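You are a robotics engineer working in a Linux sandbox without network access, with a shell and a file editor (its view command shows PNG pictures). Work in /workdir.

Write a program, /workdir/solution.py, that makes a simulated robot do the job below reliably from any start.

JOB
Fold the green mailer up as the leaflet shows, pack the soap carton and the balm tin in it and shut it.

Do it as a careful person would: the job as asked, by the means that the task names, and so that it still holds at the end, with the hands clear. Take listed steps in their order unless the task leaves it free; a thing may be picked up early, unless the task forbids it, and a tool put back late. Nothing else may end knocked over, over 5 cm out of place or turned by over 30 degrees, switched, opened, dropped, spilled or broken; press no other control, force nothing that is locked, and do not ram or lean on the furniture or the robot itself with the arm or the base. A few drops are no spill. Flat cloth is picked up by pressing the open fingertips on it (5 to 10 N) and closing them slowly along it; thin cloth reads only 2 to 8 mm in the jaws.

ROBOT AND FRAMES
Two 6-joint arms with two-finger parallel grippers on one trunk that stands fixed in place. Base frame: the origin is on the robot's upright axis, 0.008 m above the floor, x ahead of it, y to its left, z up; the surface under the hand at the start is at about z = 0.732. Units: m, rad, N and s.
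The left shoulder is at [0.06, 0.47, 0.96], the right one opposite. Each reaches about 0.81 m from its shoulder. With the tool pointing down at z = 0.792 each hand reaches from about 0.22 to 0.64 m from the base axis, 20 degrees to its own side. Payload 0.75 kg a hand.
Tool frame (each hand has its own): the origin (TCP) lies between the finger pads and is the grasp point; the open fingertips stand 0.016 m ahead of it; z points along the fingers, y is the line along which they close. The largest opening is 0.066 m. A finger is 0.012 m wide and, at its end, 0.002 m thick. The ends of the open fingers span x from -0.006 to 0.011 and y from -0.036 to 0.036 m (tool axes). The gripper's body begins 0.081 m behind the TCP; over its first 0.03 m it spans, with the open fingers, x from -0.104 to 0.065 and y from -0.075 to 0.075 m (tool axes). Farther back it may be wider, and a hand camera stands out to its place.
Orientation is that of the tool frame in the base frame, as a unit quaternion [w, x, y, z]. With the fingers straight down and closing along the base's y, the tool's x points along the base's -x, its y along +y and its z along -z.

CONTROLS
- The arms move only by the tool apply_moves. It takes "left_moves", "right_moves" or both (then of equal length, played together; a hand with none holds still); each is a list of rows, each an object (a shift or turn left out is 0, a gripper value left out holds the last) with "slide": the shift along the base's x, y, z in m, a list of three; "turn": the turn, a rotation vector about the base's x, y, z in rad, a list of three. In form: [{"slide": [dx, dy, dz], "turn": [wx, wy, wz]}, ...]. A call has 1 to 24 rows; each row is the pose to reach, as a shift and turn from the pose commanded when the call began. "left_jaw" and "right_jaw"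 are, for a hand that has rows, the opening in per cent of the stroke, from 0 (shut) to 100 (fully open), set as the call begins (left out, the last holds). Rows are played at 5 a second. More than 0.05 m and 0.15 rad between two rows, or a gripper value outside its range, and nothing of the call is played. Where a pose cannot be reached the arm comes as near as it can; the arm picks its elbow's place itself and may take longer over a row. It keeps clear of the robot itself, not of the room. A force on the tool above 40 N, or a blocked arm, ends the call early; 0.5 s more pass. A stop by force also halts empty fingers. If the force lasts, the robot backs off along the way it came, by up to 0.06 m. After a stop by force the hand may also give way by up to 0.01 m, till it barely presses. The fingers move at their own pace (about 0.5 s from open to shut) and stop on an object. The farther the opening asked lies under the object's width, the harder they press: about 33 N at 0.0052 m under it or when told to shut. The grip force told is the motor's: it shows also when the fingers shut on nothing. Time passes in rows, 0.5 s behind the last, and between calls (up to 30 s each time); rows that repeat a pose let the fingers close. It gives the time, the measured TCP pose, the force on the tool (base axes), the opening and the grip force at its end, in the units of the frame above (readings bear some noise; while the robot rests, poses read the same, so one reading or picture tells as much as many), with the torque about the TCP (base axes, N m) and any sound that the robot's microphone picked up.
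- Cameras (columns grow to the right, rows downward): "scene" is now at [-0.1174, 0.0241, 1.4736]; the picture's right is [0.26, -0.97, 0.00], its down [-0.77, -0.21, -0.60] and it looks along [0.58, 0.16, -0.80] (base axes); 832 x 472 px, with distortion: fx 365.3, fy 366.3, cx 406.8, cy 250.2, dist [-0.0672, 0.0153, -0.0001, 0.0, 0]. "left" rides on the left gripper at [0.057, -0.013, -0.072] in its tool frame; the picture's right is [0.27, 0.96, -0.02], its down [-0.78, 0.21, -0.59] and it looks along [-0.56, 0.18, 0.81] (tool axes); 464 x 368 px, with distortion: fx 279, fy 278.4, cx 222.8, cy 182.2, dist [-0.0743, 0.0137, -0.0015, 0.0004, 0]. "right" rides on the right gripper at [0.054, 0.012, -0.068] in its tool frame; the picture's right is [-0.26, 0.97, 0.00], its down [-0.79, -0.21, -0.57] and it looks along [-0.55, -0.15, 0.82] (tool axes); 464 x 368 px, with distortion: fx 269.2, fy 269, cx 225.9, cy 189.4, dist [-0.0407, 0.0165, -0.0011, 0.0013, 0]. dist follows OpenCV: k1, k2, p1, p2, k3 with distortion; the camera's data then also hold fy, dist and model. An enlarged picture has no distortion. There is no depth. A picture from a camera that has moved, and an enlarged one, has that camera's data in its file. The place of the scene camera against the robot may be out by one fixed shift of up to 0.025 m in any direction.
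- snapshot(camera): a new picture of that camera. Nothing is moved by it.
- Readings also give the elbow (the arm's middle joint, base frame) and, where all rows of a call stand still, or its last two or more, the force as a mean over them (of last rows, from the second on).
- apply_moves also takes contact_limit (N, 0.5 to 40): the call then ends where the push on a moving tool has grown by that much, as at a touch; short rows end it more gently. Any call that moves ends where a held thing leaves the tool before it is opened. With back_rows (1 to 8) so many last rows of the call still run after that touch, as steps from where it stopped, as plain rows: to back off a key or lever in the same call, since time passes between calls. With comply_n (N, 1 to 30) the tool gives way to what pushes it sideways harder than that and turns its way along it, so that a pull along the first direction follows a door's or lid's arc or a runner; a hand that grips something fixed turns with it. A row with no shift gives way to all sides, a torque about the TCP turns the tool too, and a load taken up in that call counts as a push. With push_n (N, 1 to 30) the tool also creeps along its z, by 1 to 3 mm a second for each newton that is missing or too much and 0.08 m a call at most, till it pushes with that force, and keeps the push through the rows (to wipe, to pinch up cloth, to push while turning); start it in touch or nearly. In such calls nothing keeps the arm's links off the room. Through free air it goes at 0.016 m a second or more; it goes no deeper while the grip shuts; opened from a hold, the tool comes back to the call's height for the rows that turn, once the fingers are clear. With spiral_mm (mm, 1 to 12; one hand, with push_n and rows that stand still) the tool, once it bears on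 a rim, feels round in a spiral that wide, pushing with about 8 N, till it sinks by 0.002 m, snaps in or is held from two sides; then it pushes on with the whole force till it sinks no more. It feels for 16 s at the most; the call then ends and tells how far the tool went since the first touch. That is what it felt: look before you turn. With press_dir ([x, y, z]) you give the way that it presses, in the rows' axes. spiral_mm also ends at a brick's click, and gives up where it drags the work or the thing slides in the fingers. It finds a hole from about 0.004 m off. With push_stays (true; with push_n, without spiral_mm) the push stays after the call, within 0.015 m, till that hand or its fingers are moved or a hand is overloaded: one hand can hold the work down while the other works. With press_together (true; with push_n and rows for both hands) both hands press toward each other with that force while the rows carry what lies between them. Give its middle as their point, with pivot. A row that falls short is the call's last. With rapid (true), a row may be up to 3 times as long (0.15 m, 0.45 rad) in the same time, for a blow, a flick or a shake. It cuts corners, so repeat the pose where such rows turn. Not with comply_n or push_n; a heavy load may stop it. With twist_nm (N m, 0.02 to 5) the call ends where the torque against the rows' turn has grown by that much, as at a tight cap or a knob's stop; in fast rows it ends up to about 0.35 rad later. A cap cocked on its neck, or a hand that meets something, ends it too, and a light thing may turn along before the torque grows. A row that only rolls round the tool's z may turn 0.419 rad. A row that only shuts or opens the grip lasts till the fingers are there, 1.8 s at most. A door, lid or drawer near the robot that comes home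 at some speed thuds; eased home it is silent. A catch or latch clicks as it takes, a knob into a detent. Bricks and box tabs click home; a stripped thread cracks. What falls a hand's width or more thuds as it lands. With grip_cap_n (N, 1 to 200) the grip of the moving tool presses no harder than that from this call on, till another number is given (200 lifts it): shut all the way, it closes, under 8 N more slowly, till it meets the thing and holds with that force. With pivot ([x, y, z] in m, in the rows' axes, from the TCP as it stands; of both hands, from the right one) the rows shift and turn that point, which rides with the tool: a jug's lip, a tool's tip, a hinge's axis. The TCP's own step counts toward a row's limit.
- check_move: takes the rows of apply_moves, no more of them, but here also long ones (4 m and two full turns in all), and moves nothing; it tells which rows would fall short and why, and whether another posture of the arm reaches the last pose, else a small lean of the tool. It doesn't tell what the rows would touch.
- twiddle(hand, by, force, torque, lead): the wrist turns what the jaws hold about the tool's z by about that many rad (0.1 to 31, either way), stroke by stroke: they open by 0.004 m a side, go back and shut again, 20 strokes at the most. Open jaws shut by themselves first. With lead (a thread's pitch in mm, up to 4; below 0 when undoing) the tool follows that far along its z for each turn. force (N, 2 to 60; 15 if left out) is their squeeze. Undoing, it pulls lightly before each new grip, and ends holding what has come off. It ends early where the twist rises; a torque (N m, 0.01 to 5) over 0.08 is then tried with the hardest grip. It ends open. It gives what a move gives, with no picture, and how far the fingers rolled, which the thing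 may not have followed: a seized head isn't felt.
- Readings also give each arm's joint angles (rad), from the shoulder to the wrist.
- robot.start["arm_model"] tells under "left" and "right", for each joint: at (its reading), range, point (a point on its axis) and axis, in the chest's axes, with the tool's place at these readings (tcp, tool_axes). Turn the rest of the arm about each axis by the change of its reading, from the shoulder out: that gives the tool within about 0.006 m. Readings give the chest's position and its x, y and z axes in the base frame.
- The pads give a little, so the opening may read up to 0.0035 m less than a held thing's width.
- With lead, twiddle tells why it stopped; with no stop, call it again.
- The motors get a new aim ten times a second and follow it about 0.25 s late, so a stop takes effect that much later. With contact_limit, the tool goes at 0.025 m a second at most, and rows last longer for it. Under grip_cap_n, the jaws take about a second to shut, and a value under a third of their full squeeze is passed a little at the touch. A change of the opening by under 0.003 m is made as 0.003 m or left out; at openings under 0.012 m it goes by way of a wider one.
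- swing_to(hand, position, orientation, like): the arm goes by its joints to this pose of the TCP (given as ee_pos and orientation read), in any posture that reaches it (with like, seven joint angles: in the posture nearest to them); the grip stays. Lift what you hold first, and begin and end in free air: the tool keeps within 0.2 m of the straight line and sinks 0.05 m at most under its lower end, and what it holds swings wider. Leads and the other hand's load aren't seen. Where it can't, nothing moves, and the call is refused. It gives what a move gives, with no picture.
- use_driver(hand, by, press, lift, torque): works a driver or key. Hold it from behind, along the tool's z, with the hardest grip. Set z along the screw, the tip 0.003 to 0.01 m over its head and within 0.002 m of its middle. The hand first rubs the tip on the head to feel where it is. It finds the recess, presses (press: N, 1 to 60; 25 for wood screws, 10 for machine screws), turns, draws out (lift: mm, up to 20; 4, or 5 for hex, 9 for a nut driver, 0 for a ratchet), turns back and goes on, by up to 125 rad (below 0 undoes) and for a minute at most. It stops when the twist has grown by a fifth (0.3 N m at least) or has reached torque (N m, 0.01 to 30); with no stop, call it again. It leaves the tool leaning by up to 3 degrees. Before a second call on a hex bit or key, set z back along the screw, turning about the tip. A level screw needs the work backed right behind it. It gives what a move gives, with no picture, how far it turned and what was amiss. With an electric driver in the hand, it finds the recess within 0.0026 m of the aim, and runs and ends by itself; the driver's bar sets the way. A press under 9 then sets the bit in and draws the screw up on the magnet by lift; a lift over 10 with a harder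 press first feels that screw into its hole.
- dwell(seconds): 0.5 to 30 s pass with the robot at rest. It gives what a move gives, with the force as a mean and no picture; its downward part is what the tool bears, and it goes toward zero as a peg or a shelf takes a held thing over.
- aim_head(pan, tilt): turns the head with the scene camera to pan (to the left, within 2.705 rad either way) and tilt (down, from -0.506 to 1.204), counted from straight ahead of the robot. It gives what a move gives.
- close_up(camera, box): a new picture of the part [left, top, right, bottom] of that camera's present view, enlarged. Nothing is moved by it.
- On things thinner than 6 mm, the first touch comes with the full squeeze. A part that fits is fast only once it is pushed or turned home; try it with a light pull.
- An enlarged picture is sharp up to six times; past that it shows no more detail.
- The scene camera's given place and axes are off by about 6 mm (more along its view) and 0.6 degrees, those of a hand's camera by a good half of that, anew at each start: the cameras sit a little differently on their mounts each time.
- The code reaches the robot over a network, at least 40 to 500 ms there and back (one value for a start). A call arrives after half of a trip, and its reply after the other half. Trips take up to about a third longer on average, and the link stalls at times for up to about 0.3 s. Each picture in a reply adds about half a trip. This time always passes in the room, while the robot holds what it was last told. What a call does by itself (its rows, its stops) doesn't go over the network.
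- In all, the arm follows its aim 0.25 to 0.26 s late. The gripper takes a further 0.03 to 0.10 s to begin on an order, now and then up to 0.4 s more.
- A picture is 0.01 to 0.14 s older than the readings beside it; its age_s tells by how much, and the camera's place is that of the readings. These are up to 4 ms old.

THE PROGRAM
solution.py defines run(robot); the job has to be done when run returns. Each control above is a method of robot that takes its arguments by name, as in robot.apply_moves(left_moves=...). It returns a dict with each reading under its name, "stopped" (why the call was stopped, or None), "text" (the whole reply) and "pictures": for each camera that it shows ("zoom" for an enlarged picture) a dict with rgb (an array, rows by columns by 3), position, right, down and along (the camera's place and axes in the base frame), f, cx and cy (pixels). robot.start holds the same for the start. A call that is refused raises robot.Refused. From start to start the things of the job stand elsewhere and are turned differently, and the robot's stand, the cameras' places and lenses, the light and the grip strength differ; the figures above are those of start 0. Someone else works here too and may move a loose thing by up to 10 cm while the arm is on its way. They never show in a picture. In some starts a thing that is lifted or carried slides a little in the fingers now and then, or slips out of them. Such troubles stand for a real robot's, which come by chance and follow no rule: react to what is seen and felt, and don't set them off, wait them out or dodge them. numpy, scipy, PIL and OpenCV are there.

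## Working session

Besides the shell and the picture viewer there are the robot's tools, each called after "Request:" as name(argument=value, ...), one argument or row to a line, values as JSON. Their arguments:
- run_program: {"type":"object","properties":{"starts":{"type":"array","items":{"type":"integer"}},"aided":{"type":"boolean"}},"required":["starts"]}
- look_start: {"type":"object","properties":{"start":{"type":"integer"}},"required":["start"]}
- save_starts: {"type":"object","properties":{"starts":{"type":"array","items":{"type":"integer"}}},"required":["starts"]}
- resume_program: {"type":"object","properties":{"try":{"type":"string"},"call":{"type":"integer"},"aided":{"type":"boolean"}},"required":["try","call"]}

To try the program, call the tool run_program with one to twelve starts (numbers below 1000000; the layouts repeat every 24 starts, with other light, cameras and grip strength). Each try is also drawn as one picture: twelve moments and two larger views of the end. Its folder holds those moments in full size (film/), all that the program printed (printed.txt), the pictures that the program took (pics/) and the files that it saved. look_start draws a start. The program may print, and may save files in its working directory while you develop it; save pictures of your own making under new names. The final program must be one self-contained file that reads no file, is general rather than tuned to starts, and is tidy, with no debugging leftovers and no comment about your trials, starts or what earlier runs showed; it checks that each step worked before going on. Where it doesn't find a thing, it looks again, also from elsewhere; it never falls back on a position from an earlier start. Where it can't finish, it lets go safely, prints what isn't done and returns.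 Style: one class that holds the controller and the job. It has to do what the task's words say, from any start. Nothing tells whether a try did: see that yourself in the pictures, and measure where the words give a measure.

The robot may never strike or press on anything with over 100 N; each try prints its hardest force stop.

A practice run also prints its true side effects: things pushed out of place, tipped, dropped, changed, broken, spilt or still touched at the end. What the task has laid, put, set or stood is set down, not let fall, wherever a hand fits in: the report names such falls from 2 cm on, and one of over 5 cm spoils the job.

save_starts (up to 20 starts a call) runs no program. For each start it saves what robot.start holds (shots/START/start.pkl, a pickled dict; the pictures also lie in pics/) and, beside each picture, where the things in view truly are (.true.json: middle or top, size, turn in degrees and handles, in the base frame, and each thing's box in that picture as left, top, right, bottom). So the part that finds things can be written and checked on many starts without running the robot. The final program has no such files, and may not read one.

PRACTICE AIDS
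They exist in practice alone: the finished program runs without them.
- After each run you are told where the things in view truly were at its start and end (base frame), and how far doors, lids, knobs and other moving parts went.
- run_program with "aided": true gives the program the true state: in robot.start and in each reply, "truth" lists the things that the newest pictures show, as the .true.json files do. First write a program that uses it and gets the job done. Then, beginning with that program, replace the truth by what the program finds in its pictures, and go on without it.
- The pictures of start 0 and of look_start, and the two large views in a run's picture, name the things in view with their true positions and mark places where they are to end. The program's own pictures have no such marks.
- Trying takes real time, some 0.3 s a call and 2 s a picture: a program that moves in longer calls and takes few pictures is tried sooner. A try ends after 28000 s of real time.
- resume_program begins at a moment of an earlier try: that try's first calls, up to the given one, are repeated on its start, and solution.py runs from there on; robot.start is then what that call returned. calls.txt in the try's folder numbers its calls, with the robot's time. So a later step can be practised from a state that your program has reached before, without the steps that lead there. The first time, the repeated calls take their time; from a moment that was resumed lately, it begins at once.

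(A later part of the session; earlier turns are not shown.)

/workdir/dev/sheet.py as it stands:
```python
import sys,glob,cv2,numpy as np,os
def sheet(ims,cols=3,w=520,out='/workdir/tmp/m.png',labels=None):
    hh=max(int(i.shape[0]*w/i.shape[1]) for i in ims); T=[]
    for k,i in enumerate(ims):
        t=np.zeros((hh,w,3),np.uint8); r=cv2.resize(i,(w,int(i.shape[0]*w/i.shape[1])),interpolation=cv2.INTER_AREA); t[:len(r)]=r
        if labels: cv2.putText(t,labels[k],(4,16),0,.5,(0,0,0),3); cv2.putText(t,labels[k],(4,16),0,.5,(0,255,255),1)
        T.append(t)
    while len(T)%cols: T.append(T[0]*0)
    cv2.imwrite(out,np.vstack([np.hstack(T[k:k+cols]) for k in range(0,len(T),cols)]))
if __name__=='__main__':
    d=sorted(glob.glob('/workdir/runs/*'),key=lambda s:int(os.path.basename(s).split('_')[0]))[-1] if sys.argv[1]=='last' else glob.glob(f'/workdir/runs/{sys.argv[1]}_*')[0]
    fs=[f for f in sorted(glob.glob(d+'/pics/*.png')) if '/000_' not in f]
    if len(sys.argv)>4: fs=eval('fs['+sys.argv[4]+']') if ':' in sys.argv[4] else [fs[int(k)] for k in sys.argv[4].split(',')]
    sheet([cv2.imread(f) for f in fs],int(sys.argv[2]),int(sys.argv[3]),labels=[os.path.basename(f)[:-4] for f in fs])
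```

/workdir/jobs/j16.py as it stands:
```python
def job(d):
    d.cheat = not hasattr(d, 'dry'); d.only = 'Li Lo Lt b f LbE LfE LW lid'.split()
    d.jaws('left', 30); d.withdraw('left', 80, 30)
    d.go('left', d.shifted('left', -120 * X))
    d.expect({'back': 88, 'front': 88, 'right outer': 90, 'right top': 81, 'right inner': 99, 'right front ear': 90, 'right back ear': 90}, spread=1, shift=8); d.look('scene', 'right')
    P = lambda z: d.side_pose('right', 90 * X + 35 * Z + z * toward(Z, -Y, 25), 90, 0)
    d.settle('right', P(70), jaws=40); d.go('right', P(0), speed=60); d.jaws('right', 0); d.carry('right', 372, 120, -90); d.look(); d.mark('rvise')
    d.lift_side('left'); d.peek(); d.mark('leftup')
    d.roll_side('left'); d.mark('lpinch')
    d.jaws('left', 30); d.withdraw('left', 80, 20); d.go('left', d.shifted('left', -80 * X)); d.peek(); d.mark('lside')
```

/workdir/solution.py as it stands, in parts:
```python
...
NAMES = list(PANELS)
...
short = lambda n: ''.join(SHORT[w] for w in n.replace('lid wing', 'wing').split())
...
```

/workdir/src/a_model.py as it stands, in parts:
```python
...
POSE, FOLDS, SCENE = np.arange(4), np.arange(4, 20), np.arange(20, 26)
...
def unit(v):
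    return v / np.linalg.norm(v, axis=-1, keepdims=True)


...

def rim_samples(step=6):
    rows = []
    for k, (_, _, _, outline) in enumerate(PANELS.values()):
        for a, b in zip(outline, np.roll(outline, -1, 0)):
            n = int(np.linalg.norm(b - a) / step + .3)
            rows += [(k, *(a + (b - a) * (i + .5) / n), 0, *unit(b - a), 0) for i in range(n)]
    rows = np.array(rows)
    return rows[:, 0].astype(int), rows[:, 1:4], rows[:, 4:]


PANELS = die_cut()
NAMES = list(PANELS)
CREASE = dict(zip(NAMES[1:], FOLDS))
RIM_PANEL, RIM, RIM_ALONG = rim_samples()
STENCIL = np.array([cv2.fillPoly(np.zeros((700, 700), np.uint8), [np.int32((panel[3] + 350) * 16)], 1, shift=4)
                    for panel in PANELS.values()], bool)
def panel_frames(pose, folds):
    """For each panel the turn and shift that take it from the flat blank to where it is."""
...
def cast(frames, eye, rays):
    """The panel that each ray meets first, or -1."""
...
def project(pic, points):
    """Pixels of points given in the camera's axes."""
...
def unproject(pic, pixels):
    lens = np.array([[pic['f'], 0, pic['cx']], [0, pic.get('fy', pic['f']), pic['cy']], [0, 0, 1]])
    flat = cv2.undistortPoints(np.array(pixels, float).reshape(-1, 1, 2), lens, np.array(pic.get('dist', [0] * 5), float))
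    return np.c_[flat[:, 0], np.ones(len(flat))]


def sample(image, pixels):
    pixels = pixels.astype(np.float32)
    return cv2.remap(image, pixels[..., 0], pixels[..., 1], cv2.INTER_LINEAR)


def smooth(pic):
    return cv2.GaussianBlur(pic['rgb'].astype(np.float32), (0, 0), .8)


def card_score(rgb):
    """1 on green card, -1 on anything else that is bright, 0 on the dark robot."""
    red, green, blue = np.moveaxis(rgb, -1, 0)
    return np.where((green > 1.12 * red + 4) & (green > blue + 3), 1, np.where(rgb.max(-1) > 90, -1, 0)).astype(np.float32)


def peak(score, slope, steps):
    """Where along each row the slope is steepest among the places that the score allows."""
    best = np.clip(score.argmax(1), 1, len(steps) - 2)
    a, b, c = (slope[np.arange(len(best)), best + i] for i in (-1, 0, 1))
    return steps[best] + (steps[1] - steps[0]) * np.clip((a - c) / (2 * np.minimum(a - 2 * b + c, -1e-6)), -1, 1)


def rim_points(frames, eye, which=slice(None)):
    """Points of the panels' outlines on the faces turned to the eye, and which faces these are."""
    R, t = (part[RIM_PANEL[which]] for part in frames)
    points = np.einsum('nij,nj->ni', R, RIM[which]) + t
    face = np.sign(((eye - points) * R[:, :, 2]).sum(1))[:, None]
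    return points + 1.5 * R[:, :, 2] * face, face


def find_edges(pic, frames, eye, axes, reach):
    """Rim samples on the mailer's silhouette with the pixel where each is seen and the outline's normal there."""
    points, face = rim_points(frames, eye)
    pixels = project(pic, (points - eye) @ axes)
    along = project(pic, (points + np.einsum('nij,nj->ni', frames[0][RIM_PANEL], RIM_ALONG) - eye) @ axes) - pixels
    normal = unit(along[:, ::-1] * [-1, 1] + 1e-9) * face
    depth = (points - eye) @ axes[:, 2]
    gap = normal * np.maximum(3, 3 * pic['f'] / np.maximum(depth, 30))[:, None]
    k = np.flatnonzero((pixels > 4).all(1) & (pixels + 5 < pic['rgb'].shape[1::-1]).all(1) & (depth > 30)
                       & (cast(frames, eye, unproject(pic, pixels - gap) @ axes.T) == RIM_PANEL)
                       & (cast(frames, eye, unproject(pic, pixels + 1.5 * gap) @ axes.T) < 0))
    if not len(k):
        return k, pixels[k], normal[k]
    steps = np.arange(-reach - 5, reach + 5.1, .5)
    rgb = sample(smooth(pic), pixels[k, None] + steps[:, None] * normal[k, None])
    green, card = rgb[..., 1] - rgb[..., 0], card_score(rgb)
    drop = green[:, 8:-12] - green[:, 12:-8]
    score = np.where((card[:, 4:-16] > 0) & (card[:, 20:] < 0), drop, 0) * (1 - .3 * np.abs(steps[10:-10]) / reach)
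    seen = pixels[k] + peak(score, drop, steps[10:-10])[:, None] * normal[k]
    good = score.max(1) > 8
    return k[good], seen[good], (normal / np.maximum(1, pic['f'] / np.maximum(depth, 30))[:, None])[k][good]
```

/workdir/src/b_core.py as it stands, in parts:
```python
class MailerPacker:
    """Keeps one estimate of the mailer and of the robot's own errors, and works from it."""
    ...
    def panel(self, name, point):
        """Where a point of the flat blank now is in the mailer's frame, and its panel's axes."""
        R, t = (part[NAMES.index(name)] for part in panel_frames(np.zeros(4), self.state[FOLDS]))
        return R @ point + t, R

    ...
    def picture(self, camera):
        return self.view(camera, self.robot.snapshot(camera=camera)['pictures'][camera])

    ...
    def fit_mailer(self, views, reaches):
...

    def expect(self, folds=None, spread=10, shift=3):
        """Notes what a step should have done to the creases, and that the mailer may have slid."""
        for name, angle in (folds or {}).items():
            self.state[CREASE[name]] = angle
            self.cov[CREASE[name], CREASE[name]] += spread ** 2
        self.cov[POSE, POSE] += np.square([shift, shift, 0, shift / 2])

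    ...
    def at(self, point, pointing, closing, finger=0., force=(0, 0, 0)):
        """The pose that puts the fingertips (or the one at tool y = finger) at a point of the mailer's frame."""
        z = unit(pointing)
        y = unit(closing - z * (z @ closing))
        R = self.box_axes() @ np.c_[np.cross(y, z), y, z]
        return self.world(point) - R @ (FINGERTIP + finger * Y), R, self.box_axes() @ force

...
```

View /workdir/tmp/m.png

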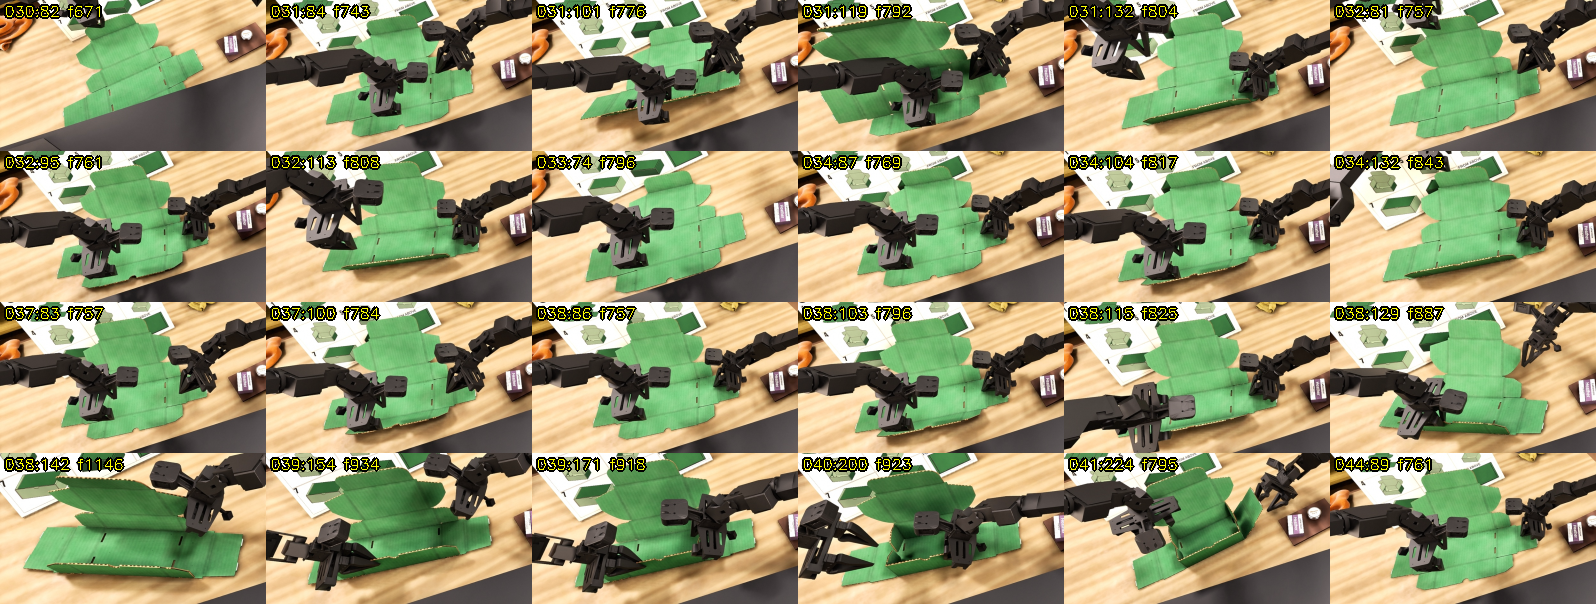

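```bash
cd /workdir && python3 - <<'E'
s=open('src/a_model.py').read()
s=s.replace('''def rim_samples(step=6):
    rows = []
    for k, (_, _, _, outline) in enumerate(PANELS.values()):
        for a, b in zip(outline, np.roll(outline, -1, 0)):
            n = int(np.linalg.norm(b - a) / step + .3)
            rows += [(k, *(a + (b - a) * (i + .5) / n), 0, *unit(b - a), 0) for i in range(n)]
    rows = np.array(rows)
    return rows[:, 0].astype(int), rows[:, 1:4], rows[:, 4:]
''','''def rim_samples(step=6):
    """Points along the panels' outlines: their panel, place and direction, and whether they lie on a cut edge."""
    rows = []
    for k, (name, (_, _, _, outline)) in enumerate(PANELS.items()):
        creases = [panel[1:3] for other, panel in PANELS.items() if panel[0] and name in (other, panel[0])]
        corners = np.c_[outline, np.zeros(len(outline))]
        for a, b in zip(corners, np.roll(corners, -1, 0)):
            n = int(np.linalg.norm(b - a) / step + .3)
            cut = all(np.abs(np.cross([a - point, b - point], axis)).max() > 2 for point, axis in creases)
            rows += [(k, *(a + (b - a) * (i + .5) / n), *unit(b - a), cut) for i in range(n)]
    rows = np.array(rows)
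    return rows[:, 0].astype(int), rows[:, 1:4], rows[:, 4:7], rows[:, 7] > 0
''').replace("RIM_PANEL, RIM, RIM_ALONG =","RIM_PANEL, RIM, RIM_ALONG, RIM_CUT =")
s=s.replace('''STENCIL =''','''CORNERS = np.array([np.pad(panel[3], ((0, 12 - len(panel[3])), (0, 0)), 'edge') for panel in PANELS.values()])
STENCIL =''')
s=s[:s.index('def find_edges')]+'''def rim_in_view(pic, frames, eye, axes):
    """The rim samples that the camera sees: their numbers, pixels, and the outline's outward normal per mm of rim."""
    points, face = rim_points(frames, eye)
    R = frames[0][RIM_PANEL]
    along = np.einsum('nij,nj->ni', R, RIM_ALONG)
    pixels = project(pic, (points - eye) @ axes)
    normal = (project(pic, (points + along - eye) @ axes) - pixels)[:, ::-1] * [-1, 1] * face
    inside = points - 1.5 * R[:, :, 2] * face + 3 * np.cross(R[:, :, 2], along)
    k = np.flatnonzero((pixels > 4).all(1) & (pixels + 5 < pic['rgb'].shape[1::-1]).all(1)
                       & ((points - eye) @ axes[:, 2] > 30) & (cast(frames, eye, inside - eye) == RIM_PANEL))
    return k, pixels[k], normal[k]


def likeness(pic, eye, axes):
    """A function that scores a state of the mailer by the green that it covers and the lines that it explains."""
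    shrink = min(1, 600 / pic['f'])
    rgb = cv2.resize(smooth(pic), None, fx=shrink, fy=shrink, interpolation=cv2.INTER_AREA)
    card, light = card_score(rgb), np.log(rgb + 15)
    slopes = [np.gradient(layer) for layer in (light[..., 1] - light[..., 0], .5 * light[..., 1])]
    lines = sum((across + 1j * down) ** 2 for down, across in slopes)
    lines *= cv2.dilate(np.float32(card > 0), np.ones((5, 5))) / (np.abs(lines) + .04 ** 2)
    lines = cv2.GaussianBlur(lines.real, (0, 0), 1.3) + 1j * cv2.GaussianBlur(lines.imag, (0, 0), 1.3)

    def score(state):
        R, t = frames = panel_frames(state[POSE], state[FOLDS])
        mask = np.zeros(card.shape, np.uint8)
        for outline in project(pic, (np.einsum('kij,knj->kni', R[:, :, :2], CORNERS) + t[:, None] - eye) @ axes):
            cv2.fillPoly(mask, [np.int32(outline * shrink * 16)], 1, shift=4)
        _, pixels, normal = rim_in_view(pic, frames, eye, axes)
        (u, v), normal = np.int32(pixels * shrink + .5).T, normal @ [1, -1j]
        return cv2.mean(card, mask)[0] * cv2.countNonZero(mask) + 25 * shrink * (lines[v, u] * normal ** 2 / np.abs(normal)).real.sum()
    return score


def find_edges(pic, frames, eye, axes, reach):
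    """Rim samples where the green is seen to end, with that pixel and the outline's normal there."""
    k, pixels, normal = rim_in_view(pic, frames, eye, axes)
    if not len(k):
        return k, pixels, normal
    scale = np.maximum(1, pic['f'] / ((rim_points(frames, eye, k)[0] - eye) @ axes[:, 2]))[:, None]
    normal = unit(normal)
    within, beyond = (cast(frames, eye, unproject(pic, pixels + gap * scale * normal) @ axes.T) for gap in (-3, 4.5))
    steps = np.arange(-reach - 5, reach + 5.1, .5)
    rgb = sample(smooth(pic), pixels[:, None] + steps[:, None] * normal[:, None])
    green, card = rgb[..., 1] - rgb[..., 0], card_score(rgb)
    drop = green[:, 8:-12] - green[:, 12:-8]
    ends = (card[:, 4:-16] > 0) & ((card[:, 14:-6] < 0) | (card[:, 20:] < 0))
    score = np.where(ends, drop, 0) * (1 - .3 * np.abs(steps[10:-10]) / reach)
    seen = pixels + peak(score, drop, steps[10:-10])[:, None] * normal
    good = (score.max(1) > 8) & (within == RIM_PANEL[k]) & (RIM_CUT[k] | (beyond < 0))
    return k[good], seen[good], (normal / scale)[good]


'''
open('src/a_model.py','w').write(s)
s=open('src/b_core.py').read()
s=s.replace('''    def expect(self''','''    def scan_mailer(self, view):
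        """Tries each uncertain part of the state over its range and keeps what best explains the picture."""
        score = likeness(view[0], *view[1](self.state))
        expected, spread = self.state.copy(), self.doubt + 1e-9
        for reach, step in ((3, 1), (1.5, .7), (.5, .3)):
            for i in np.flatnonzero(self.doubt):
                count = int(reach * spread[i] / (step * (2.5 if i == POSE[3] else 5))) + 1
                tries = np.tile(self.state, (2 * count + 1, 1))
                tries[:, i] += np.linspace(-reach, reach, len(tries)) * spread[i]
                tries[:, FOLDS] = np.clip(tries[:, FOLDS], -30, 150)
                self.state = max(tries, key=lambda x: score(x) - 15 * np.square((x - expected) / spread).sum())

    def expect(self''')
open('src/b_core.py','w').write(s)
E
./mk none; cat > tmp/est.py <<'E'
import sys,glob,time; sys.path.insert(0,'/workdir'); sys.path.insert(0,'/workdir/dev')
from solution import *
from sheet import sheet
rng=np.random.default_rng(int(sys.argv[1])); ims=[]; lab=[]; T=0;n=0
for f in sorted(glob.glob('/workdir/runs/0[3-5]*/rec.pkl')):
    for r in pickle.load(open(f,'rb')):
        if 'dist' in r['pic'] or f[14:17]<'038' and r['n']%3: continue
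        pic=dict(r['pic'],rgb=cv2.imdecode(r['pic']['rgb'],1)); d=MailerPacker.__new__(MailerPacker)
        true=r['after'].copy()
        for k,i in CREASE.items(): true[i]=r['now'].get(short(k),true[i])
        d.doubt=np.zeros(82); d.doubt[[0,1,3]]=20,20,6; loose=[i for i in FOLDS if abs(true[i])>3]; d.doubt[loose]=8
        if loose: d.doubt[rng.choice(loose)]=30
        d.state=true+d.doubt*rng.uniform(-1.3,1.3,82); d.cov=np.diag(np.maximum(np.minimum(d.doubt,8),1e-3)**2)
        view=(pic,lambda x:(r['eye'],r['axes']),POSE)
        t=time.time(); d.scan_mailer(view); T+=time.time()-t; n+=1; mid=d.state.copy(); ok=d.fit_mailer([view],(6,4,3))
        e=d.state-true; bad=[f'{short(k)} {true[i]:.0f}>{mid[i]:.0f}>{d.state[i]:.0f}±{d.cov[i,i]**.5:.0f}' for k,i in CREASE.items() if abs(e[i])>6 and short(k) in r['now']]
        if bad or abs(e[:4]).max()>2.5 or not ok:
            print(f[14:17],r['n'],ok,e[[0,1,3]].round(),*bad)
            im=pic['rgb'][...,::-1].copy(); fr=panel_frames(d.state[POSE],d.state[FOLDS])
            for uv in rim_in_view(pic,fr,r['eye'],r['axes'])[1]: cv2.circle(im,tuple(np.int32(uv+.5)),2,(0,0,255),-1)
            for uv in find_edges(pic,fr,r['eye'],r['axes'],3)[1]: cv2.circle(im,tuple(np.int32(uv+.5)),2,(255,0,0),-1)
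            ims.append(im); lab.append(f'{f[14:17]}:{r["n"]}')
print(n,T/n); sheet(ims[:12],3,520,labels=lab)
E
python3 tmp/est.py 0
```

```text
031 123 True [18. -8.  0.]
031 132 True [-0. -0.  0.] f 75>61>61±8
034 132 True [-0.  1. -0.] f 73>52>56±1
038 126 True [-1. -1. -0.] f 89>62>62±8
038 129 True [-1. -1. -0.] f 89>66>66±8
038 142 True [ 0. -2.  0.] f 82>68>72±3
039 168 True [-0. -0. -0.] RbE 83>75>75±8
039 171 True [-1. -0. -0.] f 88>61>60±1 RfE 87>77>78±8
040 200 True [-0.  0. -0.] f 90>61>60±1
040 208 True [-1. -1.  0.] f 88>57>56±0 LfE 90>103>102±7 LbE 85>97>95±1 RbE 83>83>76±1
043 227 True [0. 0. 0.] RfE 89>81>83±1 Ro 89>106>105±8 Rt 50>37>33±7 Ri 100>91>87±7
045 243 True [23.  4.  0.] f 83>37>37±2 b 91>101>98±1 LbE 88>80>82±1
046 224 True [-1. -0. -0.] LfE 90>74>73±2 RfE 87>78>79±8
050 260 True [-1. -0.  0.] f 88>57>56±0 RfE 90>84>83±8 Rt 80>65>64±7
050 265 True [-0.  0. -0.] Ro 90>86>83±1
051 292 True [ 1. -0.  0.] Lt 81>69>66±7 Rt 80>87>88±7
052 292 True [ 1. -0.  0.] Lt 81>74>69±6 Li 98>94>90±7 Rt 80>88>88±7
053 326 True [-3.  8.  1.] Lt 81>90>89±6
053 331 True [-0.  2. -0.] RfE 90>82>82±8 Ri 99>89>90±8
053 344 True [ 0.  1. -0.] LbE 90>82>82±8 RfE 90>96>96±8 Rt 80>53>54±6 Ri 99>131>131±5
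054 326 True [0. 9. 1.] f 89>53>55±2 Lt 81>95>94±6
054 331 True [-0.  1. -0.] Li 98>107>106±7
054 344 True [ 0.  1. -0.] Lt 81>52>52±8 Ri 99>106>106±8
055 344 True [ 0.  1. -0.] RW 85>84>76±2 Ri 99>78>77±8
055 349 True [ 0. -0. -0.] LbE 90>102>102±8 Lt 81>92>91±7 RfE 90>80>83±2 Ro 90>86>83±0 Rt 80>73>71±6 Ri 99>88>86±6
055 365 True [27. -1. -0.] LbE 90>83>83±8 Li 98>106>106±8 RW 85>78>78±8
46 0.6687430609827456
```

View /workdir/tmp/m.png

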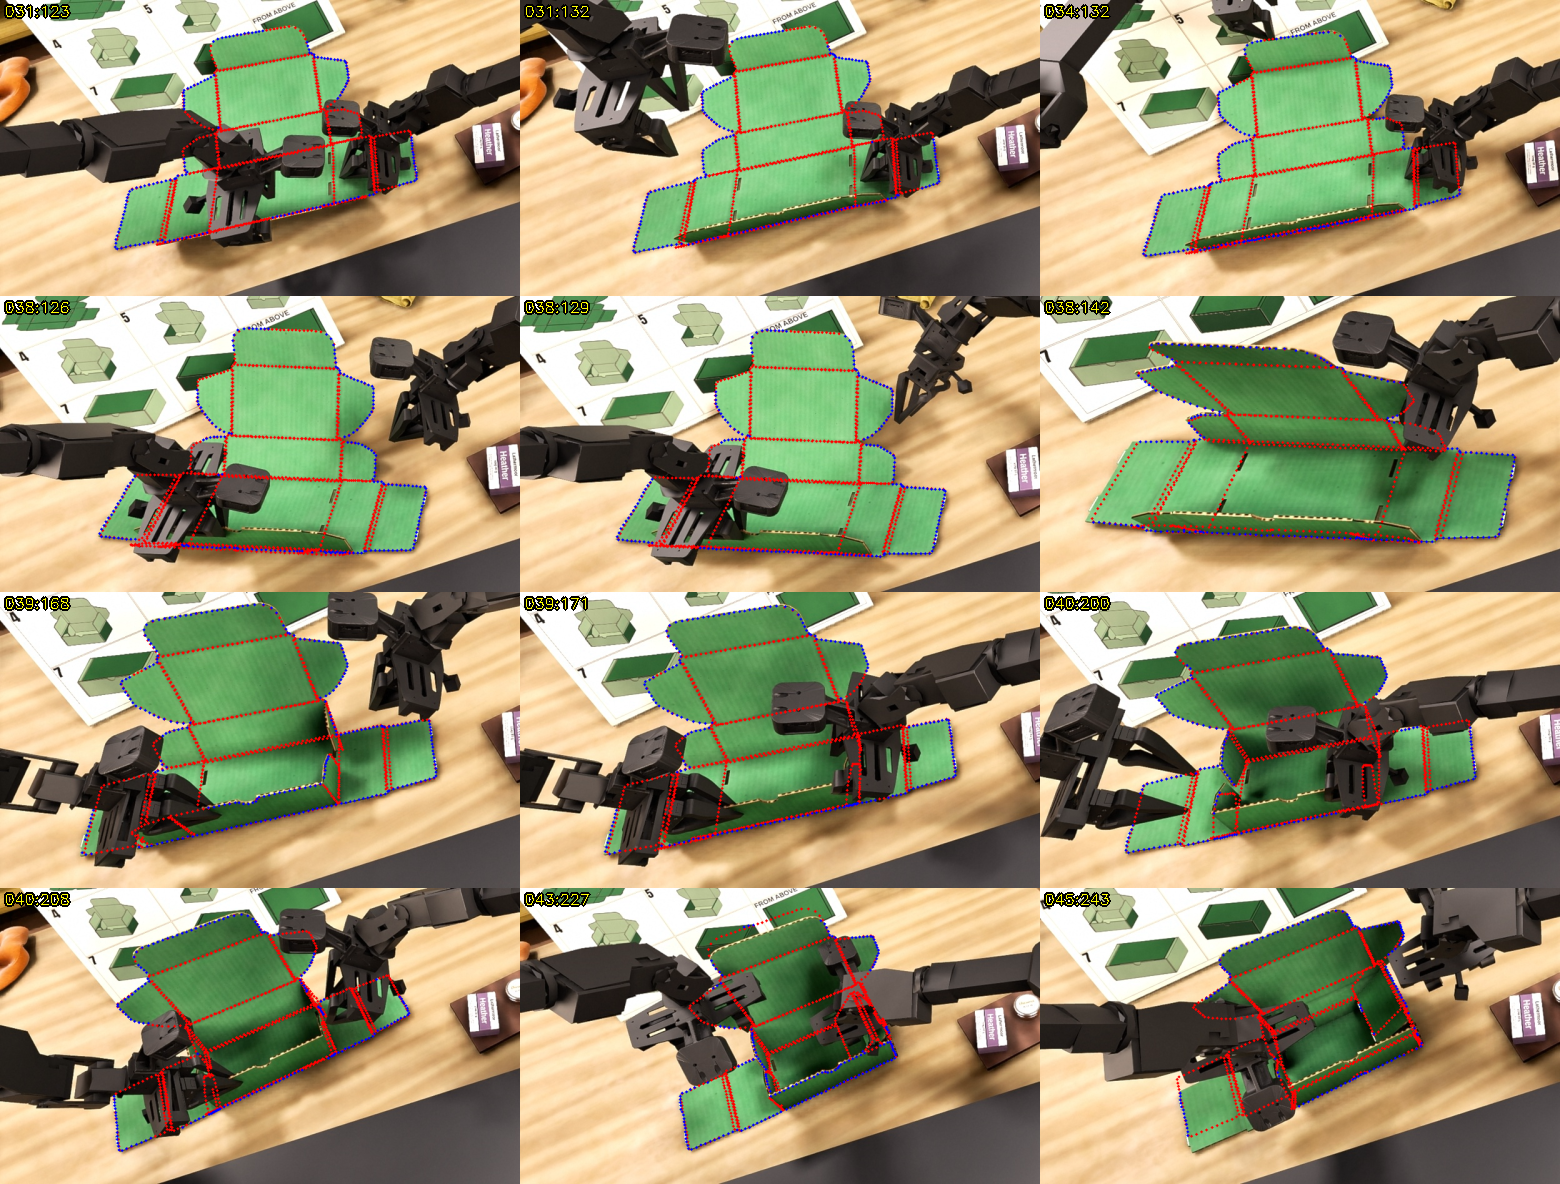

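```bash
cd /workdir && python3 - <<'E'
s=open('src/a_model.py').read()
a=s.index("        (u, v), normal = np.int32"); b=s.index("    return score\n")
s=s[:a]+'''        (u, v), normal = np.int32(pixels * shrink + .5).T, 6 * shrink * normal @ [1, -1j]
        crowd = np.zeros(card.shape, np.float32)
        np.add.at(crowd, (v, u), np.abs(normal))
        crowd = np.maximum(1, 4.5 * cv2.GaussianBlur(crowd, (9, 9), 2)[v, u])
        return cv2.mean(card, mask)[0] * cv2.countNonZero(mask) + 5 * (lines[v, u] * normal ** 2 / np.abs(normal) / crowd).real.sum()
'''+s[b:]
open('src/a_model.py','w').write(s)
s=open('tmp/est.py').read()
s=s.replace("loose=[i for i in FOLDS if abs(true[i])>3]","loose=[i for k,i in CREASE.items() if abs(true[i])>3 and not (k[:4] in ('left','righ') and 'wing' not in k and true[CREASE[k.split()[0]+' inner']]>90)]")
open('tmp/est.py','w').write(s)
E
./mk none; python3 tmp/est.py 0 & python3 tmp/est.py 1 > tmp/o1; wait; cat tmp/o1
```

```text
031 123 True [18. -8.  0.]
034 132 True [-0.  1. -0.] f 73>52>56±1
038 126 True [-1. -1. -0.] f 89>60>63±1
039 171 True [ 0. -0. -0.] f 88>75>62±1
039 191 True [-0.  0. -0.] RfE 87>77>77±8
040 200 True [-0.  0. -0.] RfE 87>98>98±8
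040 208 True [-0. -0.  0.] RbE 83>104>95±4
041 224 True [-1. -0.  0.] RfE 87>79>79±8
043 227 True [-1.  1. -0.] f 84>65>57±1
044 115 True [-1.  0.  0.] f 55>66>66±8
045 243 True [26.  5.  0.] f 83>47>49±3 b 91>101>99±1 LbE 88>78>78±8
046 224 True [-1. -0.  0.] RfE 87>78>78±8
052 292 True [18. 11.  0.] lid 5>-1>-11±2
053 326 True [-4.  7.  1.]
054 326 True [ 3. 11.  1.] f 89>51>52±2 lid 5>2>-1±2
055 344 True [ 0.  1. -0.] RW 85>117>120±8
055 365 True [27. -0. -0.] b 91>112>112±4 lid 7>-5>-6±7 tuck 17>23>23±8 LW 84>111>110±2 RW 85>92>92±8
46 0.7702320451321809
031 123 True [19. -8.  0.] f 57>40>40±8
038 126 True [-1. -1. -0.] f 89>62>64±0
039 146 True [-0. -2. -0.] b 90>69>77±3 lid 6>31>25±4
040 200 True [-0.  0. -0.] RfE 87>75>75±8 RbE 83>77>77±8
041 224 True [-1. -0.  0.] tuck 14>-13>-17±4
045 243 True [ 0. -1.  0.] f 83>65>62±3 b 91>70>74±1 LfE 89>82>82±8 LbE 88>103>103±8 RfE 89>82>82±8 RW -5>20>24±5
046 224 True [-0. -1.  0.] lid 6>-14>-8±3 tuck 14>1>-6±6 RbE 83>91>91±8
052 292 True [1. 0. 0.] tuck 13>49>19±2
053 326 True [-4.  7.  1.]
053 344 True [ 0.  0. -0.] tuck 4>-27>-6±4 RW 82>81>74±1
054 326 True [-15.  -1.   1.] f 89>75>76±8 b 89>87>75±1 lid 5>6>19±1
055 344 True [ 0.  1. -0.] RW 85>81>75±1
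055 365 True [27. -0. -0.] RW 85>92>92±8
46 0.7270139248474784
```

```bash
cd /workdir && cat > tmp/v2.py <<'E'
import sys,glob,time; sys.path.insert(0,'/workdir'); sys.path.insert(0,'/workdir/dev')
from solution import *
from sheet import sheet
ims=[]
for run,n in (('038',126),('054',326)):
    r=[r for r in pickle.load(open(f'/workdir/runs/{run}_start10/rec.pkl','rb')) if r['n']==n][0]; pic=dict(r['pic'],rgb=cv2.imdecode(r['pic']['rgb'],1))
    shrink = min(1, 600 / pic['f'])
    rgb = cv2.resize(smooth(pic), None, fx=shrink, fy=shrink, interpolation=cv2.INTER_AREA)
    card, light = card_score(rgb), np.log(rgb + 15)
    slopes = [np.gradient(layer) for layer in (light[..., 1] - light[..., 0], .5 * light[..., 1])]
    lines = sum((across + 1j * down) ** 2 for down, across in slopes)
    lines *= cv2.dilate(np.float32(card > 0), np.ones((5, 5))) / (np.abs(lines) + .04 ** 2)
    lines = cv2.GaussianBlur(lines.real, (0, 0), 1.3) + 1j * cv2.GaussianBlur(lines.imag, (0, 0), 1.3)
    red=light[...,0]-light[...,1]; op=cv2.morphologyEx(red,cv2.MORPH_OPEN,np.ones((5,5)))
    g=lambda a:cv2.cvtColor(np.uint8(np.clip(a,0,1)*255),cv2.COLOR_GRAY2BGR)
    ims+=[np.uint8(rgb[...,::-1]),g(abs(lines)),g((red-op)*(op<-.15)*3)]
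sheet(ims,3,520)
E
python3 tmp/v2.py
```

```text
(no output)
```

View /workdir/tmp/m.png

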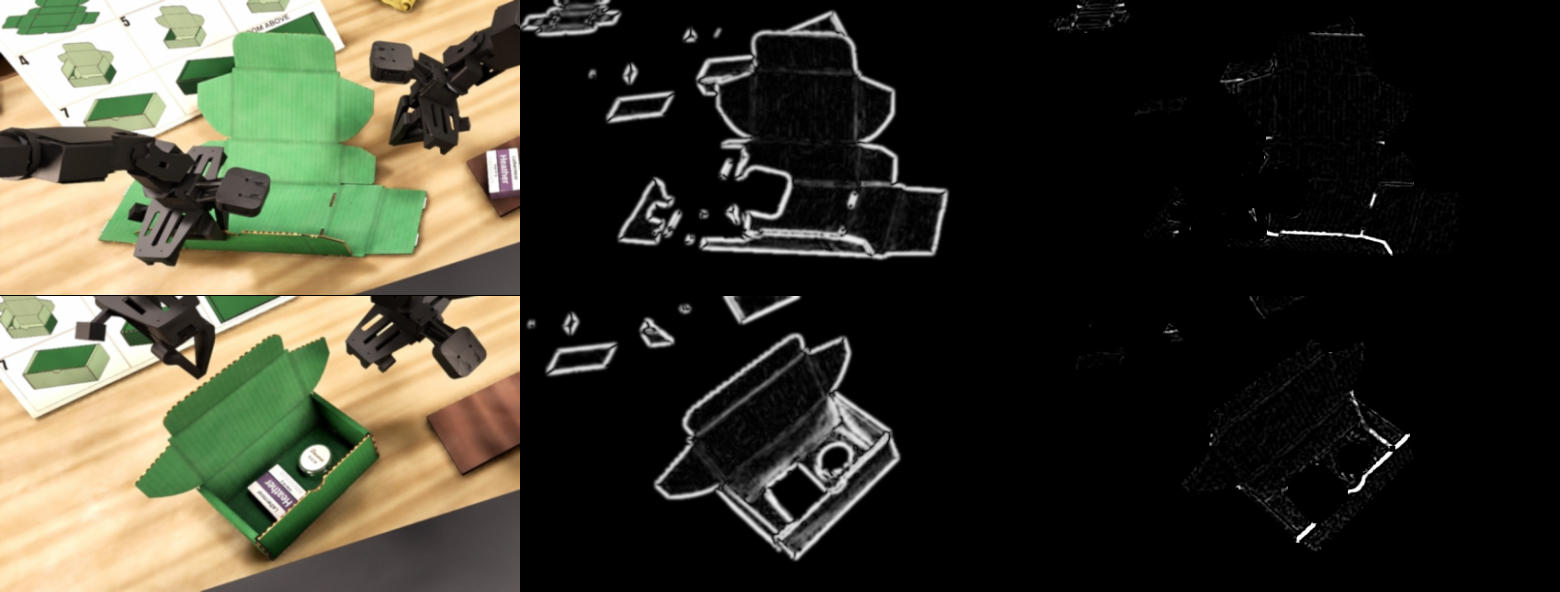

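```bash
cd /workdir && python3 - <<'E'
s=open('src/a_model.py').read()
a=s.index("    card, light = card_score(rgb), np.log"); b=s.index("    return score\n")
s=s[:a]+'''    card, light = card_score(rgb), np.log(rgb + 15)
    redness, square = light[..., 0] - light[..., 1], np.ones((5, 5))
    lines = sum((across + 1j * down) ** 2 for down, across in map(np.gradient, (redness, .5 * light[..., 1])))
    lines *= cv2.dilate(np.float32(card > 0), square) / (np.abs(lines) + .05 ** 2)
    lines = blur(lines.real, 1.3) + 1j * blur(lines.imag, 1.3)
    around = cv2.morphologyEx(redness, cv2.MORPH_OPEN, square)
    cuts = blur(np.clip(5 * (redness - around) - .4, 0, 1) * (around < -.15), 1.8)

    def score(state):
        R, t = frames = panel_frames(state[POSE], state[FOLDS])
        covered, crowd = np.zeros((2, *card.shape), np.float32)
        for outline in project(pic, (np.einsum('kij,knj->kni', R[:, :, :2], CORNERS) + t[:, None] - eye) @ axes):
            cv2.fillPoly(covered, [np.int32(outline * shrink * 16)], 1, shift=4)
        k, pixels, normal = rim_in_view(pic, frames, eye, axes)
        (u, v), normal = np.int32(pixels * shrink + .5).T, 6 * shrink * normal @ [1, -1j]
        length = np.abs(normal)
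        np.add.at(crowd, (v, u), length)
        evidence = 7 * (lines[v, u] * normal ** 2 / length).real + 14 * cuts[v, u] * RIM_CUT[k] * length
        return (card * covered).sum() + (evidence / np.maximum(1, 6 * blur(crowd, 2.5)[v, u])).sum()
'''+s[b:]
s=s.replace('''def smooth(pic):
    return cv2.GaussianBlur(pic['rgb'].astype(np.float32), (0, 0), .8)''','''def blur(image, sigma):
    return cv2.GaussianBlur(image.astype(np.float32), (2 * int(2.5 * sigma) + 1,) * 2, sigma)


def smooth(pic):
    return blur(pic['rgb'], .8)''')
open('src/a_model.py','w').write(s)
E
./mk none; export OMP_NUM_THREADS=1; python3 tmp/est.py 0 & python3 tmp/est.py 1 > tmp/o1; wait; cat tmp/o1
```

```text
031 123 True [18. -8.  0.]
034 132 True [-0.  1. -0.] f 73>52>56±1
038 112 True [-1.  0.  0.] f 54>66>66±2
038 126 True [-1. -1. -0.] f 89>60>63±1
039 171 True [-0. -0. -0.] RbE 83>75>75±8
040 200 True [-0.  0. -0.] RfE 87>98>98±8
041 224 True [-1. -0.  0.] RfE 87>79>79±8
044 106 True [ 11. -13.   4.] f 37>13>23±1 b 51>70>66±1
044 115 True [-1.  0.  0.] f 55>67>66±1
046 224 True [-1. -0.  0.] RfE 87>80>80±8
052 292 True [34. 22. -0.] lid 5>-2>-27±1
053 326 True [-4.  7.  1.]
054 326 True [-3.  7.  1.]
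055 344 True [ 0.  1. -0.] RW 85>84>74±1
055 365 True [27. -0. -0.] b 91>112>112±4 lid 7>-5>-5±6 tuck 17>24>24±8 LW 84>111>110±1 RW 85>92>92±8
46 0.7511725633040719
031 123 True [19. -8.  0.] f 57>38>38±8
039 146 True [-0. -2. -0.] b 90>69>77±3 lid 6>31>24±4
040 200 True [-0.  0. -0.] RfE 87>71>71±8 RbE 83>77>77±8
040 208 True [-0. -1.  0.] RfE 87>94>94±8
041 224 True [-1. -0.  0.] RfE 87>80>80±8
045 243 True [ 0. -1.  0.] b 91>70>74±1 LbE 88>99>99±8 RW -5>18>21±5
046 224 True [-1. -0.  0.] RfE 87>80>80±8
050 260 True [ 0. -1.  0.] LfE 89>83>83±1
052 292 True [1. 0. 0.] tuck 13>49>23±3
053 326 True [-4.  7.  1.]
053 344 True [ 0.  0. -0.] lid 5>15>12±2 tuck 4>-27>-7±4 RW 82>81>73±1
054 326 True [-4.  7.  1.]
055 344 True [ 0.  1. -0.] RW 85>82>76±1
055 365 True [27. -0. -0.] RW 85>92>92±8
46 0.7350546432578046
```

```bash
cd /workdir && python3 - <<'E'
s=open('src/b_core.py').read()
a=s.index("        score = likeness("); b=s.index("    def expect(self")
s=s[:a]+'''        picture, expected = likeness(view[0], *view[1](self.state)), self.state.copy()
        parts = np.flatnonzero(self.doubt)

        def score(x):
            return picture(x) - 15 * np.square((x - expected)[parts] / self.doubt[parts]).sum()

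        def climb(x):
            for which, wide in ((parts[:3], True), (parts, True), (parts[:3], False), (parts, True), (parts, False)):
                for i in which:
                    step = 2 if i == POSE[3] else 5
                    tries = np.tile(x, (61 if wide else 5, 1))
                    tries[:, i] += step * (np.arange(-30, 31) if wide else np.arange(-2, 3) / 3)
                    x = max(tries[np.abs(tries[:, i] - expected[i]) < 3 * self.doubt[i]], key=score)
            return x
        self.state = climb(expected)
        if picture(expected) < .9 * picture(self.state):
            self.state = max([self.state] + [climb(expected + lean * np.minimum(self.doubt, 12)) for lean in (-1, 1)], key=score)

'''+s[b:]
open('src/b_core.py','w').write(s)
E
./mk none; export OMP_NUM_THREADS=1; python3 tmp/est.py 0 & python3 tmp/est.py 1 > tmp/o1; wait; cat tmp/o1
```

```text
031 123 True [18. -8.  0.]
038 112 True [-1.  0.  0.] f 54>67>67±8
039 171 True [-0. -0. -0.] RbE 83>74>74±8
039 191 True [-0. -0. -0.] RfE 87>98>98±8 RbE 83>75>75±8
040 200 True [-0.  0. -0.] RfE 87>98>98±8
040 208 True [-0. -0.  0.] RbE 83>99>90±2
044 115 True [-1.  1.  0.] f 55>66>66±1
045 243 True [ 0. -1.  0.] RfE 89>83>83±8 Rt 42>48>50±6
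046 224 True [-1. -0.  0.] RbE 83>103>97±2
050 260 True [ 0. -1.  0.] LfE 89>84>82±1
053 326 True [-3.  8.  1.]
054 326 True [-4.  7.  1.]
055 344 True [ 0.  1. -0.] RW 85>83>72±1
055 365 True [27. -0. -0.] RW 85>93>93±8
46 2.460128390270731
031 123 True [18. -8.  0.]
038 112 True [-1.  0.  0.] f 54>66>66±8
039 191 True [-0. -0. -0.] RfE 87>73>73±8
040 200 True [-0.  0. -0.] RfE 87>97>97±8
040 208 True [-0. -1.  0.] RfE 87>93>93±8
041 224 True [-1. -0.  0.] RfE 87>79>79±8
044 115 True [-1.  1.  0.] f 55>65>65±8
045 243 True [ 0. -1.  0.] RfE 89>82>82±8
046 224 True [-1. -0.  0.] RfE 87>80>80±8
053 326 True [-4.  7.  1.]
053 344 True [ 0.  0. -0.] RW 82>82>72±1
054 326 True [-4.  7.  1.]
055 344 True [ 0.  1. -0.] RW 85>84>75±2
055 365 True [27. -0. -0.] tuck 17>28>30±8
46 2.426305221474689
```

```bash
cd /workdir && cat > tmp/v3.py <<'E'
import sys,glob,time; sys.path.insert(0,'/workdir'); sys.path.insert(0,'/workdir/dev')
from solution import *
from sheet import sheet
ims=[]
for run,n,name in (('038',112,'front'),('053',344,'right wing'),('039',191,'right front ear')):
    r=[r for r in pickle.load(open(f'/workdir/runs/{run}_start10/rec.pkl','rb')) if r['n']==n][0]; pic=dict(r['pic'],rgb=cv2.imdecode(r['pic']['rgb'],1))
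    x=r['after'].copy()
    for k,i in CREASE.items(): x[i]=r['now'].get(short(k),x[i])
    sc=likeness(pic,r['eye'],r['axes']); print(name,x[CREASE[name]],[round(sc(x+a*np.eye(82)[CREASE[name]])-sc(x)) for a in range(-20,21,5)])
    fr=panel_frames(x[POSE],x[FOLDS]); k,px,_=rim_in_view(pic,fr,r['eye'],r['axes']); c=project(pic,(rim_points(fr,r['eye'])[0][RIM_PANEL==NAMES.index(name)]-r['eye'])@r['axes']).mean(0).astype(int)+[60*(name=='front'),0]
    im=cv2.resize(pic['rgb'][...,::-1],None,fx=4,fy=4)
    for uv in px: cv2.circle(im,tuple(np.int32(uv*4+2)),2,(0,0,255),-1)
    for uv in find_edges(pic,fr,r['eye'],r['axes'],6)[1]: cv2.circle(im,tuple(np.int32(uv*4+2)),2,(255,0,0),-1)
    ims.append(im[c[1]*4-300:c[1]*4+300,c[0]*4-260:c[0]*4+260])
sheet(ims,3,440)
E
python3 tmp/v3.py
```

```text
front 54.1 [-2478, -1523, -833, -653, 0, -345, -141, -95, -121]
right wing 82.3 [-684, -538, -309, -163, 0, -86, -89, -116, -146]
right front ear 87.0 [-10, -2, -60, -11, 0, -2, 54, 48, 22]
```

View /workdir/tmp/m.png

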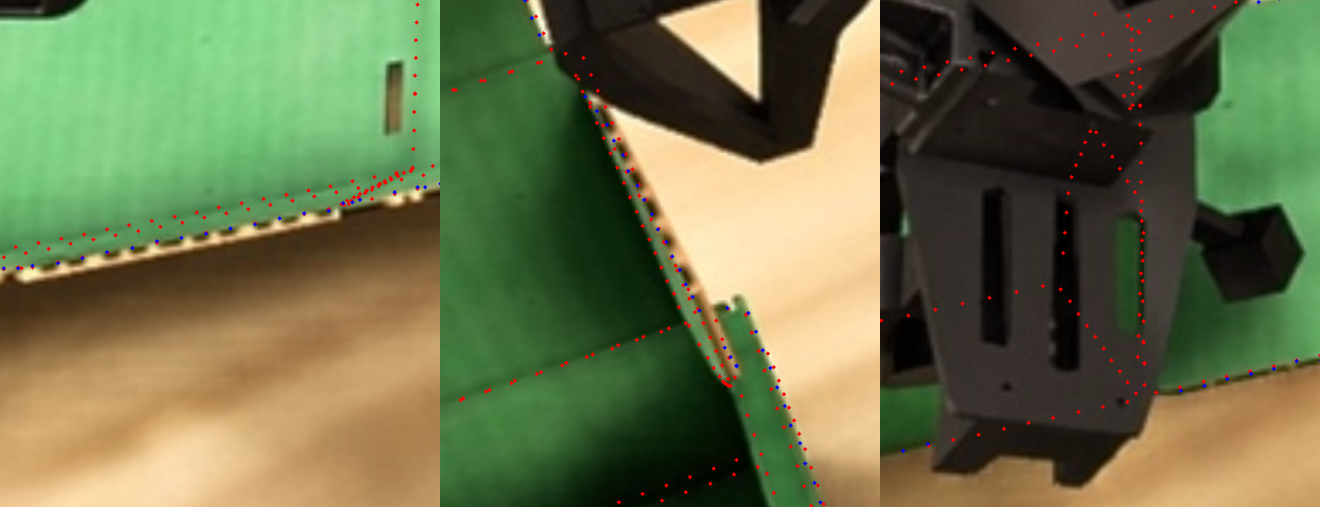

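```bash
cd /workdir && python3 - <<'E'
s=open('src/b_core.py').read()
s=s.replace("picture(x) - 15 *","picture(x) - 40 *").replace("step = 2 if i == POSE[3] else 5","step = 2 if i == POSE[3] else 4")
open('src/b_core.py','w').write(s)
s=open('src/a_model.py').read()
s=s.replace("(around < -.15), 1.8)","(around < -.15) - .12 * cv2.erode(np.float32(card > 0), square), 1.8)")
open('src/a_model.py','w').write(s)
E
./mk none; export OMP_NUM_THREADS=1; python3 tmp/est.py 2 & python3 tmp/est.py 3 > tmp/o1; wait; cat tmp/o1; grep -h "ERR" runs/*/log.txt | cut -d' ' -f2- | cut -c1-200| sort | uniq -c; grep -h -i "refused" runs/*/log.txt | cut -c1-300 | tail -3;  grep -h -i -o "\(stopped\|short\|reach\).*" runs/*/log.txt | cut -c1-130 | sort | uniq -c | sort -rn | head -8
```

```text
031 123 True [18. -8.  0.]
040 208 True [-0. -1.  0.] RfE 87>94>94±8
045 243 True [ 0. -1.  0.] Rt 42>51>53±6
053 326 True [-4.  7.  1.]
054 326 True [-4.  7.  1.]
054 344 True [ 0.  0. -0.] RW 85>83>75±1
055 344 True [ 0.  1. -0.] RW 85>83>76±2
055 365 True [27. -0. -0.] RW 85>75>75±8
46 2.8382461796636167
031 123 True [19. -8.  0.]
038 137 True [-1. -1. -0.] lid 6>-16>-1±2
039 146 True [-0. -2. -0.] lid 6>-19>-2±2
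039 171 True [-0. -0. -0.] RbE 83>93>93±8
039 191 True [-0.  0. -0.] RfE 87>98>98±8
040 200 True [-0.  0. -0.] RfE 87>97>97±8
040 208 True [-0. -1.  0.] RbE 83>80>76±1
041 224 True [-1. -0.  0.] RfE 87>81>81±8
045 243 True [ 0. -1.  0.] RfE 89>83>83±8 Rt 42>33>34±6
053 326 True [-4.  7.  1.]
054 326 True [-4.  7.  1.]
055 365 True [27. -0. -0.] RW 85>74>74±8
46 2.8579705798107646
      2 ERR a move was cut short (out of reach)
      1 ERR a move was cut short (stopped in row 1 (left hand): the force on the tool passed its limit at 40 N (the readings are from after the stop); the commanded pose is now the measured one)
      1 ERR a move was cut short (stopped in row 10 (right hand): the held thing left the tool; the commanded pose is now the measured one)
      1 ERR a move was cut short (stopped in row 16 (right hand): the arm was blocked; the commanded pose is now the measured one)
      1 ERR a move was cut short (stopped in row 4 (right hand): the arm was blocked; the commanded pose is now the measured one)
      1 ERR a move was cut short (stopped in row 4 (right hand): the held thing left the tool; the commanded pose is now the measured one)
      1 ERR a move was cut short (stopped in row 7 (left hand): the held thing left the tool; the commanded pose is now the measured one)
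      1 ERR a move was cut short (stopped in row 8 (right hand): the force on the tool passed its limit at 40 N (the readings are from after the stop); the commanded pose is now the measured one)
      8 reach, approached as far as the arm can: row 2 (row 2: joint 6 at its end (1 is at the shoulder); short by 0.008 m and 0.017 rad)
      6 reach, approached as far as the arm can: row 2 (row 2: joint 6 at its end (1 is at the shoulder); short by 0.007 m and 0.017 rad)
      3 short (out of reach)
      3 reach, approached as far as the arm can: row 1 (row 1: joint 6 at its end (1 is at the shoulder); short by 0.01 m and 0.017 rad)
      2 stopped in row 4 (left hand): the force on the tool changed by as much as was asked; the commanded pose now lies on the row's line
      2 short ({self.reading['stopped'] or 'out of reach'})")
      2 reach, approached as far as the arm can: row 8 (row 8: joint 6 at its end (1 is at the shoulder); short by 0.01 m and 0.017 rad)
      2 reach, approached as far as the arm can: row 5 (row 5: joint 6 at its end (1 is at the shoulder); short by 0.013 m and 0.017 rad)
```

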